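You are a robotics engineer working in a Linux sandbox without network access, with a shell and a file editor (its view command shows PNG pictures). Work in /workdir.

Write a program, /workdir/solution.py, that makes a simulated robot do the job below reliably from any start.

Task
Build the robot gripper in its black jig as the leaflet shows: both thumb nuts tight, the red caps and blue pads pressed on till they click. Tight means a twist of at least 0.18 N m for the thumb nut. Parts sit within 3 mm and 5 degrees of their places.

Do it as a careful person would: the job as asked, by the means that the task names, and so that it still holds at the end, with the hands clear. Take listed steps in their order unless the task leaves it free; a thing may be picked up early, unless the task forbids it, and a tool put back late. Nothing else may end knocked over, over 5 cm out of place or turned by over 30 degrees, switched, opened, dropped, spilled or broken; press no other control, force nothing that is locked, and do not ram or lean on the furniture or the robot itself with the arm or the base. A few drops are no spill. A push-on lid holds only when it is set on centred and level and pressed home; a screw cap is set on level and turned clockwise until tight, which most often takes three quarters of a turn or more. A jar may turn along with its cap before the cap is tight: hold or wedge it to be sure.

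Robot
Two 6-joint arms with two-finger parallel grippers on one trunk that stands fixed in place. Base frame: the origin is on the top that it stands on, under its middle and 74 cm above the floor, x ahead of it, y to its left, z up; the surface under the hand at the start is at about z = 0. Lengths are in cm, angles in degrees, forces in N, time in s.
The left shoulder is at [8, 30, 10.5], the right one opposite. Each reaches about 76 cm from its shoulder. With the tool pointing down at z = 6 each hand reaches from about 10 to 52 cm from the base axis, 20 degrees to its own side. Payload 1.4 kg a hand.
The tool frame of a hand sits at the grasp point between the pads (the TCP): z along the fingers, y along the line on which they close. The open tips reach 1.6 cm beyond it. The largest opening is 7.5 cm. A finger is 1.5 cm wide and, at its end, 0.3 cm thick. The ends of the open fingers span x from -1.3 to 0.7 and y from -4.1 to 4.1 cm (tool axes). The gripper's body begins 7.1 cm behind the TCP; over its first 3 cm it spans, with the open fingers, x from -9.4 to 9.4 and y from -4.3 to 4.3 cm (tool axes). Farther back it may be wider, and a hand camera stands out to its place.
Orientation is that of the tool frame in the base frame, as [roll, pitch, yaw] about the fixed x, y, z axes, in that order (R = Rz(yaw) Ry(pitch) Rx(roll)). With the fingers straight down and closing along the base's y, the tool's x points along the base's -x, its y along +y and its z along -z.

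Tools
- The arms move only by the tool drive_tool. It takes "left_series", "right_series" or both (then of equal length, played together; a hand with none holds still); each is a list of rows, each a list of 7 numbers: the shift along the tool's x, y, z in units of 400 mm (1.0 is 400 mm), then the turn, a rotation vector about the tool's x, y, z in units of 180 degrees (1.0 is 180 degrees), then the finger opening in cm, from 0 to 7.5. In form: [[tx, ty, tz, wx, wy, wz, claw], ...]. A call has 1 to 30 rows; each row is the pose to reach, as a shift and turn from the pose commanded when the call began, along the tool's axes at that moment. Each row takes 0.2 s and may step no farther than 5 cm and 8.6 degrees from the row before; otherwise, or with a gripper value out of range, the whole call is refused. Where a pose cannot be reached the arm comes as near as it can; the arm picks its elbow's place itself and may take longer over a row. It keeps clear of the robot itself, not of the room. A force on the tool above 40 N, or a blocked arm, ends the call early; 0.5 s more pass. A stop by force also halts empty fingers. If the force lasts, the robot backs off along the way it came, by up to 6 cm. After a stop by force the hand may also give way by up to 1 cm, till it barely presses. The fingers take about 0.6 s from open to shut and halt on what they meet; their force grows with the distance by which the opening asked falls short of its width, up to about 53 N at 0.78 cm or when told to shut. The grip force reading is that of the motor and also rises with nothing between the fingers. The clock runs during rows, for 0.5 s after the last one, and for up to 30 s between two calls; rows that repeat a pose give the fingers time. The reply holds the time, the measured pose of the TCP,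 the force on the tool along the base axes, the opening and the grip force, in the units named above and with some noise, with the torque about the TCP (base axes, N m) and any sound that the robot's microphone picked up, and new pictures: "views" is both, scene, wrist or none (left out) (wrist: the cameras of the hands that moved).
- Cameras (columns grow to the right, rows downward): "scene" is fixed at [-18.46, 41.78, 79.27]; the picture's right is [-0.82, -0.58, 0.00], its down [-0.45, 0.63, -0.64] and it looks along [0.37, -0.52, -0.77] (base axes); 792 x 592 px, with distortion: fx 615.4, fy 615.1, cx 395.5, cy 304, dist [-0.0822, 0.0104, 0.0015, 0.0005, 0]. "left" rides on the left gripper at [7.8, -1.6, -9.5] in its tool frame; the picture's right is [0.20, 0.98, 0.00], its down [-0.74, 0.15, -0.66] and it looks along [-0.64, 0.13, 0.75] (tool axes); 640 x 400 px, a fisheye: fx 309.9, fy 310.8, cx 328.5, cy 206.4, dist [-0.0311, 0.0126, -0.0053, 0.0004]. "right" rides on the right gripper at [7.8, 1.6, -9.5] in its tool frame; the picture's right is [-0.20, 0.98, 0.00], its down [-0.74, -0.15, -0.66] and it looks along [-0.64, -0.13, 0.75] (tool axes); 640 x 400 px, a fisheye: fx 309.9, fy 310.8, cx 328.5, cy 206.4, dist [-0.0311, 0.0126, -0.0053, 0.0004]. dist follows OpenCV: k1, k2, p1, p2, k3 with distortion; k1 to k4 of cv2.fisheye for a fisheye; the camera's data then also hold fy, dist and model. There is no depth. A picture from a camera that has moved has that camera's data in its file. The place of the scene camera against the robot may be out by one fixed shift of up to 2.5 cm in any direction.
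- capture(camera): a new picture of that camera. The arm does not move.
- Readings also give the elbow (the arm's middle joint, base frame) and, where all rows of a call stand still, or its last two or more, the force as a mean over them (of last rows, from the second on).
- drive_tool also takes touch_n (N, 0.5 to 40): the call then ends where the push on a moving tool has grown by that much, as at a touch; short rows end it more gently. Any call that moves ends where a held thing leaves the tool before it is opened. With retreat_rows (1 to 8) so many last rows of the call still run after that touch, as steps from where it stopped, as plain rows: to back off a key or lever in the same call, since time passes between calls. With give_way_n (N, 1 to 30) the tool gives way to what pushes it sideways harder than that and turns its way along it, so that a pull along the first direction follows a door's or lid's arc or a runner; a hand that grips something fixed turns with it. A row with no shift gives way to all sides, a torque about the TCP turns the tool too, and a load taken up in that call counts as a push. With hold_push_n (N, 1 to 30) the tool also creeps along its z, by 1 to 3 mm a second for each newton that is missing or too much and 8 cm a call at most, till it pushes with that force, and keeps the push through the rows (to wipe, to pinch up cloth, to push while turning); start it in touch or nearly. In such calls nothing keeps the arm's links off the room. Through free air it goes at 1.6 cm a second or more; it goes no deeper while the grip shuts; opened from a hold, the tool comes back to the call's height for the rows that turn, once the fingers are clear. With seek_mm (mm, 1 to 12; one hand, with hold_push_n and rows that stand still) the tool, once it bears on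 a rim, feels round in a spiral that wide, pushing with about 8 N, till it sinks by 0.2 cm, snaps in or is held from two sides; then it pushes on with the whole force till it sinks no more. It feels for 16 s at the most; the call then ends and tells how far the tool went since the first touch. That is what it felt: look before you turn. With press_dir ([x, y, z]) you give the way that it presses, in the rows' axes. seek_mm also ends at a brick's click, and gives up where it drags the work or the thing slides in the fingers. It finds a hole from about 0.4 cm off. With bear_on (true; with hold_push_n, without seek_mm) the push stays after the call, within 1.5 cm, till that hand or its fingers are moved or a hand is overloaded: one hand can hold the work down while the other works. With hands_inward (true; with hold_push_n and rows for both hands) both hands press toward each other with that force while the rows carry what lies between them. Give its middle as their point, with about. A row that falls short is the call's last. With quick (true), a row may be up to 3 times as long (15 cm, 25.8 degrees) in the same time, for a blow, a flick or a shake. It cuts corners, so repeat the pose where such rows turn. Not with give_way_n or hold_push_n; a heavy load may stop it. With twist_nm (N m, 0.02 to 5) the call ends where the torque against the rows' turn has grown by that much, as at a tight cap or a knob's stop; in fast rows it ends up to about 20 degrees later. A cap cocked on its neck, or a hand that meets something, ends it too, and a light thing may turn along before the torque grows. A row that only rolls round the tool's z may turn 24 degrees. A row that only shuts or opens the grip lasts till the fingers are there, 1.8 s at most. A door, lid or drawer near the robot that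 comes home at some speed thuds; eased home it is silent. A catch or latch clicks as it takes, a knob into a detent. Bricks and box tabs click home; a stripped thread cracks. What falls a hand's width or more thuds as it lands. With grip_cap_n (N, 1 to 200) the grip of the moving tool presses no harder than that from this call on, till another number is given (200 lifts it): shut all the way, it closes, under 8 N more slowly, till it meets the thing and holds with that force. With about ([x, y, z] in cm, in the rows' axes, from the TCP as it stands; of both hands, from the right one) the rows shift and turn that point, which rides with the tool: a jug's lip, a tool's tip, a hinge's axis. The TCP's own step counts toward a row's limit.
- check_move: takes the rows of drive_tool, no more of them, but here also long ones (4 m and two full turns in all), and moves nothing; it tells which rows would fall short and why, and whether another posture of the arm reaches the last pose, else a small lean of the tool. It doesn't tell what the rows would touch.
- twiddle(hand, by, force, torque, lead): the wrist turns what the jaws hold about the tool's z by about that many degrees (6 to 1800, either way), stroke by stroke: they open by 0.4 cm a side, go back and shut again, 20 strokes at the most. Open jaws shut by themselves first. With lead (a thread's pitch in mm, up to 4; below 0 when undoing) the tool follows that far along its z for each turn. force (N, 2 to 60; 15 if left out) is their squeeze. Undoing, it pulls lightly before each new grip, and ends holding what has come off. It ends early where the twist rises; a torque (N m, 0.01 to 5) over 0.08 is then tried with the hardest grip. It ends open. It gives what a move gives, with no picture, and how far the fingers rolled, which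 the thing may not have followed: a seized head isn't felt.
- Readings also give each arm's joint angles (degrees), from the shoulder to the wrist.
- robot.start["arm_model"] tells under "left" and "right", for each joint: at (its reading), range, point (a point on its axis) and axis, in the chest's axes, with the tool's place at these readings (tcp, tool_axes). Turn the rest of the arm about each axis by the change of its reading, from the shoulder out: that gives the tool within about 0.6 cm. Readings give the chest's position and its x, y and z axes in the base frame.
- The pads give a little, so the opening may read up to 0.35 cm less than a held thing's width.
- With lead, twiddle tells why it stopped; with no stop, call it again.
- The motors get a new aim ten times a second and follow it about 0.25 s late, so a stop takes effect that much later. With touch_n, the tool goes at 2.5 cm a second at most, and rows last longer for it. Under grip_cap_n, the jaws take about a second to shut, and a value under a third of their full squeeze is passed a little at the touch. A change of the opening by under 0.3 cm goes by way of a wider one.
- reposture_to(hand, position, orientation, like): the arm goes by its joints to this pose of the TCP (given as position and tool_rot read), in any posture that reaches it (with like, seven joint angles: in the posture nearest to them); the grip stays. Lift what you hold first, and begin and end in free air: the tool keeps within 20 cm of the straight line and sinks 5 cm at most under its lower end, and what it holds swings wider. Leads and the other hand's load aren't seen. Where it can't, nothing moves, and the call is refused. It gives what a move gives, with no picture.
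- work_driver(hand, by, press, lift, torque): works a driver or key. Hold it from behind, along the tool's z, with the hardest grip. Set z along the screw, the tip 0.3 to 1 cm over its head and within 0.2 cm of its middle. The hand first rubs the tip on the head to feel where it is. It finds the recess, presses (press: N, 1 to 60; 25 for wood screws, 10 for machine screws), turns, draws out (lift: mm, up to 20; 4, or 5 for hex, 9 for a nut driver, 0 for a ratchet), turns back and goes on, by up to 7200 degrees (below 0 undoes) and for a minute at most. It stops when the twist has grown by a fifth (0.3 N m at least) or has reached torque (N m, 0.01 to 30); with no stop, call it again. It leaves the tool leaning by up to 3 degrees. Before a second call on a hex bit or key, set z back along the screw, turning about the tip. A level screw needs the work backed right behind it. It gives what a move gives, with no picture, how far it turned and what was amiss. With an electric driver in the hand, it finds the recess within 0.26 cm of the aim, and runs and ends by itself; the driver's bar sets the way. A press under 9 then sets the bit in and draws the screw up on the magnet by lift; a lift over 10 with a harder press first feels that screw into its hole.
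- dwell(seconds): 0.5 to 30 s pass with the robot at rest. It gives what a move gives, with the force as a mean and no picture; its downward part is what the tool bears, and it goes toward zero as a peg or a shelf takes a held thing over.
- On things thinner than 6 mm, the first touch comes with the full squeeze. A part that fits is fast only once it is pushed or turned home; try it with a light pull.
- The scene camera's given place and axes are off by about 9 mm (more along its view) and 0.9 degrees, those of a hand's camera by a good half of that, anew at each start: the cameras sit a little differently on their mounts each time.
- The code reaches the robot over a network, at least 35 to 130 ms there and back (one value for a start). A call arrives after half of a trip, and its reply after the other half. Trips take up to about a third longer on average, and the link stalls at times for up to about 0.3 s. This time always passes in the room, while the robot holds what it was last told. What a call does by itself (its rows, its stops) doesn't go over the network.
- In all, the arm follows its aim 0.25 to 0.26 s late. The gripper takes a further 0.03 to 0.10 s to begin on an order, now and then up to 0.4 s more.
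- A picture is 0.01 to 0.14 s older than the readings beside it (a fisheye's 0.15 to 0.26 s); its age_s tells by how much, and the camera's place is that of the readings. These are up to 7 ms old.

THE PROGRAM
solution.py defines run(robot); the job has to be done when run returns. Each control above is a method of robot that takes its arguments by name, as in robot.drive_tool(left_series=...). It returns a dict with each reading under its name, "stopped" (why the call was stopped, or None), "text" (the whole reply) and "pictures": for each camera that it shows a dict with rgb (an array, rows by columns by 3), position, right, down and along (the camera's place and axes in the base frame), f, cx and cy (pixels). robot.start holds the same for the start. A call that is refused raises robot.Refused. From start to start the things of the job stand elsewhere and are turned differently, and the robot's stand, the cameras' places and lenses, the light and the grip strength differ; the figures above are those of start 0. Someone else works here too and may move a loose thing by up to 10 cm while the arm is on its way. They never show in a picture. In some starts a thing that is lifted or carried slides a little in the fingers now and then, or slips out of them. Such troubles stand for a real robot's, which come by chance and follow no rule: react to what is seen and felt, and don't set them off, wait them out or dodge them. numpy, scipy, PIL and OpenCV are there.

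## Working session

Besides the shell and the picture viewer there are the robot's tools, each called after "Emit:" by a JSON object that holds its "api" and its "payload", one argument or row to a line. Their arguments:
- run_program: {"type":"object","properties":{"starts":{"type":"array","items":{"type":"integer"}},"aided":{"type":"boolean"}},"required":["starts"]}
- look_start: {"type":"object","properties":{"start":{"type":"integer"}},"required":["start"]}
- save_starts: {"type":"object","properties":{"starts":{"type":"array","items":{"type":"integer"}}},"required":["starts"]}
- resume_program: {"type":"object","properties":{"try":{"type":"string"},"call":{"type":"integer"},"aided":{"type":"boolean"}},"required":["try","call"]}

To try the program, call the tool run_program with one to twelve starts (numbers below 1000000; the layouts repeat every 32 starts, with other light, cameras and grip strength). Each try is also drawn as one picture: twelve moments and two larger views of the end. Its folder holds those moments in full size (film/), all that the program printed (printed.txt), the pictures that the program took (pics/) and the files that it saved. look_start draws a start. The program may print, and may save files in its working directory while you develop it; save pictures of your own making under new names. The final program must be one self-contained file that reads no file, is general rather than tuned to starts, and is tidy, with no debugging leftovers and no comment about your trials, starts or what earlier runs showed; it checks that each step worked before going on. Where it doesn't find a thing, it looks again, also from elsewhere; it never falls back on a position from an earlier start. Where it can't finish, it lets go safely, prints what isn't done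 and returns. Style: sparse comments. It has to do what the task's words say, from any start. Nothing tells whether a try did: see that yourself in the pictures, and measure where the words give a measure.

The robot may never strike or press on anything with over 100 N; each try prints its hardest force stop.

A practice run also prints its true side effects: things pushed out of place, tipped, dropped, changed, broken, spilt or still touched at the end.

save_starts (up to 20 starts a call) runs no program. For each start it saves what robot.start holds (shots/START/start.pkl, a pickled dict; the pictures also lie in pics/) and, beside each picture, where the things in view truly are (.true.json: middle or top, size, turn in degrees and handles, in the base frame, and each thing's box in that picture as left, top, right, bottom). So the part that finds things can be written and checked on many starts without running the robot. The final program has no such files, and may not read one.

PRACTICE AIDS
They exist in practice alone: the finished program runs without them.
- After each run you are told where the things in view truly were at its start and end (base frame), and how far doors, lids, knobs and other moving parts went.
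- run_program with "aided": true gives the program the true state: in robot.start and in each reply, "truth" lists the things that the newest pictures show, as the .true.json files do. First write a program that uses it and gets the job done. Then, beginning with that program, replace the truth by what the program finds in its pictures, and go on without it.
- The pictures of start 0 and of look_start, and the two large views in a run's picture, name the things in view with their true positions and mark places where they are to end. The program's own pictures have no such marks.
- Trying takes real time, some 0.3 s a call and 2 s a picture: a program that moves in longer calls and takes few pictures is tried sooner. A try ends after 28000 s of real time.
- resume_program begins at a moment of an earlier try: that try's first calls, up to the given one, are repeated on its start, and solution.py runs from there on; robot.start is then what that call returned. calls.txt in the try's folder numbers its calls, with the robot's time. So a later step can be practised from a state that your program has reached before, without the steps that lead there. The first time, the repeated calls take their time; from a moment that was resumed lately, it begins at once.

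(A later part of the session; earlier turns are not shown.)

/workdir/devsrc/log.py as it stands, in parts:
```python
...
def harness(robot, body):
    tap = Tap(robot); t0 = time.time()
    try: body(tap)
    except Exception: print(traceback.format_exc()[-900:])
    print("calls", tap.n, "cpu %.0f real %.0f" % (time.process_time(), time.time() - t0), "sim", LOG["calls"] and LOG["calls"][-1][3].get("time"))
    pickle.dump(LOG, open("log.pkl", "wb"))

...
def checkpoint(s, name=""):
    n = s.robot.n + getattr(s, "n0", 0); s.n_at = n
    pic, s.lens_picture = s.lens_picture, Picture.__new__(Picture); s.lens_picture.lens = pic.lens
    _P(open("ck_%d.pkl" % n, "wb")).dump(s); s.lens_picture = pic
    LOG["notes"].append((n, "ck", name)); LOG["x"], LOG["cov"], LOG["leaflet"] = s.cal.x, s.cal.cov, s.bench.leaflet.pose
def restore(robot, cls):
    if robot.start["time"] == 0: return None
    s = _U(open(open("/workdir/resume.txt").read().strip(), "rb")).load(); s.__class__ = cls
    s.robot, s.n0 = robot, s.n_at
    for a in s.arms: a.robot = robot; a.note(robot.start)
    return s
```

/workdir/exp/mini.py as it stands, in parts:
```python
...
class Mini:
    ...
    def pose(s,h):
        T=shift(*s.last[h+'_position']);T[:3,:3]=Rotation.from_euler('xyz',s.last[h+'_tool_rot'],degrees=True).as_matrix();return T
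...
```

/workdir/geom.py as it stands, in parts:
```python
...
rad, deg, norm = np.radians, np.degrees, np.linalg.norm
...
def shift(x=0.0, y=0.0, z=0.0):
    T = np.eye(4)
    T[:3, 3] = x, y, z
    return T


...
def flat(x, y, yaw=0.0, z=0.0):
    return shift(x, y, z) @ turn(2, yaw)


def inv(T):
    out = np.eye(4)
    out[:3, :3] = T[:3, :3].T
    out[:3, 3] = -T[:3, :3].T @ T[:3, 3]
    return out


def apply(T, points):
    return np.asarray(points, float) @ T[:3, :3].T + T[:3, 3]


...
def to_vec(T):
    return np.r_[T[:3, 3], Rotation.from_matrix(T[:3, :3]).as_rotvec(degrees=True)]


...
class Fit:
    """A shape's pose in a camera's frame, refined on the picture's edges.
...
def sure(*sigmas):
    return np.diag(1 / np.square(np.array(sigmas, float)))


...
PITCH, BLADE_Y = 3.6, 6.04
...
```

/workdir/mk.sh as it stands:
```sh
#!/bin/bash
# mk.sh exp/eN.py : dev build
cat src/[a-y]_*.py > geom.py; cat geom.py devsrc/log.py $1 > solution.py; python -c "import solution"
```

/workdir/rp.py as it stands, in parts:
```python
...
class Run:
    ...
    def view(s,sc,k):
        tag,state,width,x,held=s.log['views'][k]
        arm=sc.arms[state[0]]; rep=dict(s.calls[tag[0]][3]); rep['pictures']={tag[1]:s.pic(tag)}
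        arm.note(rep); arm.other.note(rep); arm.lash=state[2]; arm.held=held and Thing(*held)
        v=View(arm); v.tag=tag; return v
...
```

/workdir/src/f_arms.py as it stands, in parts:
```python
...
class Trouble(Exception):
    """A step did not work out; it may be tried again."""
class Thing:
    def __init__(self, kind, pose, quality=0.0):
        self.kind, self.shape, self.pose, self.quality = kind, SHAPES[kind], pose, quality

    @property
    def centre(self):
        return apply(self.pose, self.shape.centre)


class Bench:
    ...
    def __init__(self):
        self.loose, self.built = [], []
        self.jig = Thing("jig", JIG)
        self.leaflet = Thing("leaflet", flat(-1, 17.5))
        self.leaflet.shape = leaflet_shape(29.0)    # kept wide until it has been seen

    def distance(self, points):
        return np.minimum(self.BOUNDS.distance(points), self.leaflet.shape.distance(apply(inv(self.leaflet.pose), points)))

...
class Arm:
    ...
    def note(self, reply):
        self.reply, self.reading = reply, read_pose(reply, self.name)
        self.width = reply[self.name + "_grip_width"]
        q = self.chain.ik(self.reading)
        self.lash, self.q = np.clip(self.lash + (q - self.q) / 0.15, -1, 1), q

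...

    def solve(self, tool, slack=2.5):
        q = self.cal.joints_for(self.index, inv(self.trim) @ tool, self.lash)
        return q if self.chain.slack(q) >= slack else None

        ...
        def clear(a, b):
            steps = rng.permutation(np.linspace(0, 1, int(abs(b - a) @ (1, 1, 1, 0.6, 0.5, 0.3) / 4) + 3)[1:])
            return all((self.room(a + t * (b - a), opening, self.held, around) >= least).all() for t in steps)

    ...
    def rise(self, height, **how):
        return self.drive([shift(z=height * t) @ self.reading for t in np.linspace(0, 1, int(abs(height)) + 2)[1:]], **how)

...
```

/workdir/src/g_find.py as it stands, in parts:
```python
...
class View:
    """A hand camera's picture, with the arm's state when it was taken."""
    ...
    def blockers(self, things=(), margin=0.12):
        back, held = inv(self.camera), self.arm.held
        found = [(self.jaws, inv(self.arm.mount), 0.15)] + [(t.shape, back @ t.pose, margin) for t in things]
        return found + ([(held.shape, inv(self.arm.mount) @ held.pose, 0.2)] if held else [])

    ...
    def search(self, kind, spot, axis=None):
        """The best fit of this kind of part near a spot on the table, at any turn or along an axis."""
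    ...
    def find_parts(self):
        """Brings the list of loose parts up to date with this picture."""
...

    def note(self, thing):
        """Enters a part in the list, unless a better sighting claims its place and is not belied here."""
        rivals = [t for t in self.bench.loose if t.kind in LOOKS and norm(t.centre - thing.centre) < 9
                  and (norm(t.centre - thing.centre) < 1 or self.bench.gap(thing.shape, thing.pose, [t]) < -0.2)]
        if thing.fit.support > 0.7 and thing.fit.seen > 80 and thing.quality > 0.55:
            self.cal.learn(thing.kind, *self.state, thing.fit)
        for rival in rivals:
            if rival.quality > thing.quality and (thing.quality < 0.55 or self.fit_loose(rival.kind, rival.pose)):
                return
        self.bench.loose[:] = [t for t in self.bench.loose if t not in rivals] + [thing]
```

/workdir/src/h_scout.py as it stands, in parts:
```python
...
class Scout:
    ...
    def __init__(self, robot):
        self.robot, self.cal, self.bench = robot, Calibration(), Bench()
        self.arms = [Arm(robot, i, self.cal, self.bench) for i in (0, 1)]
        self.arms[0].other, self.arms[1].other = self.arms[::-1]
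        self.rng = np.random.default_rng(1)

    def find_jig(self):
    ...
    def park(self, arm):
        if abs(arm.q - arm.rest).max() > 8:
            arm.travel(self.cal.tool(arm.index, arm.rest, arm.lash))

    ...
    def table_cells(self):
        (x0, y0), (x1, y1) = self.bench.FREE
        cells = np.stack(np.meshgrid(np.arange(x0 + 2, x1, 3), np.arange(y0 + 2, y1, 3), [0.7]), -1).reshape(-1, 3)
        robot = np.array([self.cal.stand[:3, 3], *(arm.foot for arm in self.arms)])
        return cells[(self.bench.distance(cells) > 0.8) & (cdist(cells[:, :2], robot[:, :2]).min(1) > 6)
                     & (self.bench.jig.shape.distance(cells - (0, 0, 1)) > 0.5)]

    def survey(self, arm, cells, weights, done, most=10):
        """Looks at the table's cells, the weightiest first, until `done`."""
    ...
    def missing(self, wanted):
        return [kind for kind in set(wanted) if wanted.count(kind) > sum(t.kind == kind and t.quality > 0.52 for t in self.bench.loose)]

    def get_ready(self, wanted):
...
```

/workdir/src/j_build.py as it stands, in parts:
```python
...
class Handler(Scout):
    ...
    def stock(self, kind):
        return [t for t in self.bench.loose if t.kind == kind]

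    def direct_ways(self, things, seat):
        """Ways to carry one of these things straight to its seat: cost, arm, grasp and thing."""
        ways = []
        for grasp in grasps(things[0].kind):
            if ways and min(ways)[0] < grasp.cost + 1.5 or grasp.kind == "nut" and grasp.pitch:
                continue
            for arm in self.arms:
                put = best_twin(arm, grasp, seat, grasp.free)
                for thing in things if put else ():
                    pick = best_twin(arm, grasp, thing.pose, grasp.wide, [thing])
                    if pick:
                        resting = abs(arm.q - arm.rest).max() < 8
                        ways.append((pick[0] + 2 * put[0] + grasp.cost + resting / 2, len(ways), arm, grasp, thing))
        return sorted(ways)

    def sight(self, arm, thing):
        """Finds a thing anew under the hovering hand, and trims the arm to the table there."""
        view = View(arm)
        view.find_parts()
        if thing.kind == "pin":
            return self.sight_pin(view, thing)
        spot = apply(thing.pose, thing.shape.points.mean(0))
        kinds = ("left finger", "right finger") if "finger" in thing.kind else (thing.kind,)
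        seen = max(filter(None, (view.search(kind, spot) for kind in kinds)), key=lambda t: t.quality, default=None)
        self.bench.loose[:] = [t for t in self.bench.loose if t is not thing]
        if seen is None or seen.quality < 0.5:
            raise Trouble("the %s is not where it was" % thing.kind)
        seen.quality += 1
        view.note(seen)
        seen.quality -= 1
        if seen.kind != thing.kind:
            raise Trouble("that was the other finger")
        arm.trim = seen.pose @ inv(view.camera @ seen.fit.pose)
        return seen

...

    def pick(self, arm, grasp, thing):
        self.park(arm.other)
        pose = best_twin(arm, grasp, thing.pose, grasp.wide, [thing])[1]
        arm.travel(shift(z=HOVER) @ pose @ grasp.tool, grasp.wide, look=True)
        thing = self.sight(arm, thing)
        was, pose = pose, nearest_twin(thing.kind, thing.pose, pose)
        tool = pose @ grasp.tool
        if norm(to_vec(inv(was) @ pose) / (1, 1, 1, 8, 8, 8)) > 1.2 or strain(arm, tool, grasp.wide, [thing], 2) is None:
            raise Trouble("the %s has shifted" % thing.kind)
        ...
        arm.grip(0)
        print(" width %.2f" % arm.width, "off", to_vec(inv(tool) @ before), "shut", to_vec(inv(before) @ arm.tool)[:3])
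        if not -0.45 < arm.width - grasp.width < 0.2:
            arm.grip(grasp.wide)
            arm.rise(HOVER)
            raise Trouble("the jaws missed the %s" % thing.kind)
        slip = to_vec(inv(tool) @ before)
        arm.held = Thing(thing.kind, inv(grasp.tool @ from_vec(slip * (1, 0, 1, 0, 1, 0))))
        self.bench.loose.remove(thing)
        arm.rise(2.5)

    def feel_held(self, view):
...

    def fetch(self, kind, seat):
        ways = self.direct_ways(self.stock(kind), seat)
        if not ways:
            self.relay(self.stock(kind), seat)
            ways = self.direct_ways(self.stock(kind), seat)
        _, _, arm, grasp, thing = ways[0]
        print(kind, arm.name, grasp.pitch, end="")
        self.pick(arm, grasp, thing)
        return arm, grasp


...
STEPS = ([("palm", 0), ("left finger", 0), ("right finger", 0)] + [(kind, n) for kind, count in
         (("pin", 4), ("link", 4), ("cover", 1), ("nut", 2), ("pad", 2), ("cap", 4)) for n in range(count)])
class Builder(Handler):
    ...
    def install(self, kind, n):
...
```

Emit:
{"api": "resume_program", "payload": {
  "try": "009_start0",
  "call": 35
}}

```text
start 0: the program ran to its end; ended at 233 s after 48 calls; force stops 0; side effects: none; picture: runs/011_start0/film.png
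truly, at the start (base frame, cm): gripper palm middle [9.4, 13.1, 2.1], turned 44.0 degrees; left gripper finger middle [26.4, 23.7, 1.7], turned 3.0 degrees; right gripper finger middle [39.2, 14.1, 1.7], turned 82.0 degrees; pivot pin middle [32.9, -21.0, 2.1], turned -89.0 degrees; finger link middle [41.7, -19.3, 0.5], turned -41.0 degrees; pivot pin middle [32.9, -24.6, 2.1], turned -89.0 degrees; finger link middle [48.0, -30.5, 0.5], turned 68.0 degrees; pivot pin middle [33.0, -28.2, 2.1], turned -89.0 degrees; finger link middle [12.6, -20.8, 0.5], turned -104.0 degrees; pivot pin middle [33.0, -31.8, 2.1], turned -89.0 degrees; finger link middle [20.8, -35.2, 0.5], turned -111.0 degrees; palm cover middle [26.6, 5.0, 0.4], turned 176.0 degrees; finger pad middle [24.0, -51.0, 1.0], turned -54.0 degrees; pin cap middle [25.7, -43.9, 0.7], turned -43.0 degrees; pin cap middle [29.8, -38.9, 0.7], turned 17.0 degrees; thumb nut middle [29.9, 14.8, 0.8], turned 170.0 degrees
truly, at the end (base frame, cm): gripper palm middle [22.2, -9.0, 2.9], turned -90.0 degrees; left gripper finger middle [32.7, -3.7, 2.5], turned -90.0 degrees; right gripper finger middle [43.6, 23.0, 1.7], turned 54.0 degrees; pivot pin middle [32.9, -21.0, 2.1], turned -89.0 degrees; finger link middle [41.7, -19.3, 0.5], turned -41.0 degrees; pivot pin middle [32.9, -24.6, 2.1], turned -89.0 degrees; finger link middle [48.0, -30.5, 0.5], turned 68.0 degrees; pivot pin middle [33.0, -28.2, 2.1], turned -89.0 degrees; finger link middle [12.6, -20.8, 0.5], turned -104.0 degrees; pivot pin middle [33.0, -31.8, 2.1], turned -89.0 degrees; palm cover middle [26.6, 5.0, 0.4], turned 176.0 degrees; finger pad middle [24.0, -51.0, 1.0], turned -54.0 degrees; pin cap middle [25.7, -43.9, 0.7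], turned -43.0 degrees; thumb nut middle [29.9, 14.8, 0.8], turned 170.0 degrees; finger pad middle [40.7, -25.9, 1.0], turned 111.0 degrees; pin cap middle [40.4, -40.9, 0.7], turned 117.0 degrees
palm left 8 touch -0.02 width 4.95 off [ 0.   -0.08  0.    0.02  0.12  0.15] shut [ 0.01  0.02 -0.06]
 held 0.69 253 [ 0.07 -0.01  0.02 -0.24  0.09  0.41] jig 0.83 426[ 0.   -0.05 -0.  ]
  settle True [-0.02  0.02  0.91  0.1  -0.05  0.03] press [-0.    0.03 -0.05  0.21 -0.35  0.06] None [] jig 0.72 605[0.02 0.01 0.05] check 0.68 259 [ 0.02  0.03  0.03  0.17 -0.29  0.13]
left finger left 8 touch -0.03 width 1.56 off [-0.04  0.02  0.05 -0.04 -0.07  0.1 ] shut [-0.01 -0.05 -0.1 ]
 held 0.68 194 [ 0.04 -0.01  0.02 -0.18 -0.26 -0.  ] jig 0.84 423[-0.03 -0.01  0.04]
  settle False [-0.07  0.07  1.07  0.18  0.03  0.09] press [-0.04  0.05  0.05  0.22 -0.23  0.13] None [] jig 0.71 491[-0.02 -0.    0.03] check 0.76 262 [-0.04  0.01  0.01  0.17  0.32  0.26]
right finger right -15Traceback (most recent call last):
  File "solution.py", line 1597, in harness
    try: body(tap)
         ~~~~^^^^^
  File "solution.py", line 1632, in body
    s.install(kind,n);checkpoint(s,kind)
    ~~~~~~~~~^^^^^^^^
  File "solution.py", line 1543, in install
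    arm, grasp = self.fetch(kind, self.seat(kind, n))
                 ~~~~~~~~~~^^^^^^^^^^^^^^^^^^^^^^^^^^
  File "solution.py", line 1494, in fetch
    self.pick(arm, grasp, thing)
    ~~~~~~~~~^^^^^^^^^^^^^^^^^^^
  File "solution.py", line 1410, in pick
    thing = self.sight(arm, thing)
  File "solution.py", line 1385, in sight
    raise Trouble("the %s is not where it was" % thing.kind)
<run_path>.Trouble: the right finger is not where it was

calls 48 cpu 5 real 56 sim 232.8
```

```bash
cd /workdir; python - <<'E'
s=open('src/f_arms.py').read()
s=s.replace('''        self.loose, self.built = [], []
''','''        self.loose, self.built, self.emptied = [], [], []
''')
s=s.replace('''    def distance(self, points):
        return np.minimum(self.BOUNDS''','''    def fill_rack(self, rack):
        """Takes a pin to stand in each slot that is not known to be empty."""
        slots = [rack.pose @ shift((k - 1.5) * PITCH, 0, 0.4) for k in range(4)]
        self.loose[:] = [t for t in self.loose if t.kind != "pin"]
        self.loose += [Thing("pin", s, 1.0) for s in slots if all(norm(s[:3, 3] - e) > 0.8 for e in self.emptied)]

    def distance(self, points):
        return np.minimum(self.BOUNDS''')
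open('src/f_arms.py','w').write(s)
s=open('src/g_find.py').read()
s=s.replace('''    def note(self, thing):''','''    def note(self, thing, surely=False):''').replace("        for rival in rivals:","        for rival in () if surely else rivals:")
s+='''        if thing.kind == "rack" and (surely or thing.quality > 0.5):
            self.bench.fill_rack(thing)
'''
open('src/g_find.py','w').write(s)
s=open('src/j_build.py').read()
a=s.index('    def sight(self'); b=s.index('    def pick(')
s=s[:a]+'''    def sight(self, view, thing):
        """Finds a thing anew under the hovering hand, and trims the arm to the table there."""
        if thing.kind == "pin":
            return self.sight_pin(view, thing)
        self.last_seen = spot = apply(thing.pose, thing.shape.points.mean(0))
        view.find_parts()
        kinds = ("left finger", "right finger") if "finger" in thing.kind else (thing.kind,)
        seen = max(filter(None, (view.search(kind, spot) for kind in kinds)), key=lambda t: t.quality, default=None)
        self.bench.loose[:] = [t for t in self.bench.loose if t is not thing]
        if seen is None or seen.quality < 0.48:
            raise Trouble("the %s is not where it was" % thing.kind)
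        view.note(seen, surely=True)
        if seen.kind != thing.kind:
            raise Trouble("that was the other finger")
        view.arm.trim = seen.pose @ inv(view.camera @ seen.fit.pose)
        return seen

    def sight_pin(self, view, pin):
        racks, pins = self.stock("rack"), self.stock("pin")
        self.bench.loose[:] = [t for t in self.bench.loose if t not in pins]
        rack = self.sight(view, max(racks, key=lambda t: t.quality))
        pin = min(self.stock("pin"), key=lambda t: norm(t.pose[:3, 3] - pin.pose[:3, 3]))
        camera = view.arm.trim @ view.camera
        fit = Fit(view.picture, pin.shape, inv(camera) @ pin.pose, sure(0.08, 0.08, 0.03, 1, 1, 0.1),
                  view.blockers()[:1] + [(rack.shape, rack.fit.pose, -0.02)], (5, 3))
        print(" rack %.2f pin %.2f %.0f" % (rack.quality, fit.support, fit.seen), to_vec(inv(pin.pose) @ camera @ fit.pose), end="")
        if fit.support < 0.45:
            self.bench.emptied.append(pin.pose[:3, 3])
            self.bench.fill_rack(rack)
            raise Trouble("that slot of the rack is empty")
        pin.pose = flat(*apply(camera @ fit.pose, (0, 0, 2.4))[:2], 0, pin.pose[2, 3])
        return pin

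    def look_for(self, kind):
        """Searches round the place where a part was last seen, then everywhere."""
        cells = self.table_cells()
        wanted = ["rack" if kind == "pin" else kind]
        for reach in (13, 200):
            weights = 1.0 * (norm(cells - self.last_seen, axis=1) < reach)
            for arm in sorted(self.arms, key=lambda a: norm(a.foot - self.last_seen) + 15 * a.resting):
                if self.missing(wanted):
                    self.park(arm.other)
                    self.survey(arm, cells, weights, lambda: not self.missing(wanted))
            if self.stock(kind):
                return
        self.bench.emptied.clear()
        raise Trouble("no %s is to be found" % kind)

'''+s[b:]
s=s.replace("thing = self.sight(arm, thing)","thing = self.sight(View(arm), thing)")
s=s.replace('''                        resting = abs(arm.q - arm.rest).max() < 8
''','').replace("resting / 2","arm.resting / 2")
s=s.replace('''        self.bench.loose.remove(thing)
        arm.rise(2.5)''','''        self.bench.loose.remove(thing)
        self.bench.emptied += [thing.pose[:3, 3]] * (thing.kind == "pin")
        arm.rise(2.5)''')
s=s.replace('''    def fetch(self, kind, seat):
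''','''    def fetch(self, kind, seat):
        if not self.stock(kind):
            self.look_for(kind)
''')
open('src/j_build.py','w').write(s)
s=open('src/f_arms.py').read()
s=s.replace('''    def solve(self''','''    @property
    def resting(self):
        return abs(self.q - self.rest).max() < 8

    def solve(self''')
open('src/f_arms.py','w').write(s)
s=open('src/h_scout.py').read()
s=s.replace("if abs(arm.q - arm.rest).max() > 8:","if not arm.resting:").replace("        self.rng = np.random.default_rng(1)\n","        self.rng, self.last_seen = np.random.default_rng(1), np.zeros(3)\n")
open('src/h_scout.py','w').write(s)
E
cat > exp/e6.py <<'E'
WANTED=["palm","left finger","right finger","rack","cover"]+["link"]*4+["nut","pad"]*2+["cap"]*4
UPTO=12
def body(robot):
    s=restore(robot,Builder)
    if s is None:
        s=Builder(robot);s.get_ready(WANTED);checkpoint(s)
    if not hasattr(s.bench,'emptied'): s.bench.emptied=[]; s.bench.fill_rack(s.stock('rack')[0])
    for kind,n in STEPS[len(s.bench.built):UPTO]:
        for attempt in range(3):
            try: s.install(kind,n);checkpoint(s,kind);break
            except Trouble as t: print('TROUBLE',t)
        else: return
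def run(robot): harness(robot,body)
E
./mk.sh exp/e6.py; ls runs/011_start0/ck*; ls /workdir/runs/011_start0/ck* | tail -1 > resume.txt
```

```text
runs/011_start0/ck_55.pkl
runs/011_start0/ck_80.pkl
```

```bash
cd /workdir; ls; wc -l src/* devsrc/* exp/e6.py; cat mk.sh; cat resume.txt
```

```text
ba.py
cal1.py
dev.py
devsrc
exp
fake.py
geom.py
geom_old.py
jigba.py
jigba2.py
jigba3.py
jigfit.pkl
jigobs.pkl
jigposes.pkl
jigs.pkl
kinfit.py
kinfit2.py
look.py
m_grip.py
m_jig.py
m_parts.py
mk.sh
mm.py
mont.py
pics
prep.py
resume.txt
rp.py
runs
shots
solution.py
src
start0
t1.py
t_det.py
t_fake.py
t_jig.py
t_none.py
t_plan.py
t_see.py
t_sph.py
v
views.pkl
  121 src/a_geom.py
   59 src/b_cam.py
  250 src/c_edges.py
  102 src/d_models.py
  119 src/e_calib.py
  277 src/f_arms.py
  212 src/g_find.py
  145 src/h_scout.py
   62 src/i_grasp.py
  251 src/j_build.py
   54 devsrc/log.py
   13 exp/e6.py
 1665 total
#!/bin/bash
# mk.sh exp/eN.py : dev build
cat src/[a-y]_*.py > geom.py; cat geom.py devsrc/log.py $1 > solution.py; python -c "import solution"
/workdir/runs/011_start0/ck_80.pkl
```

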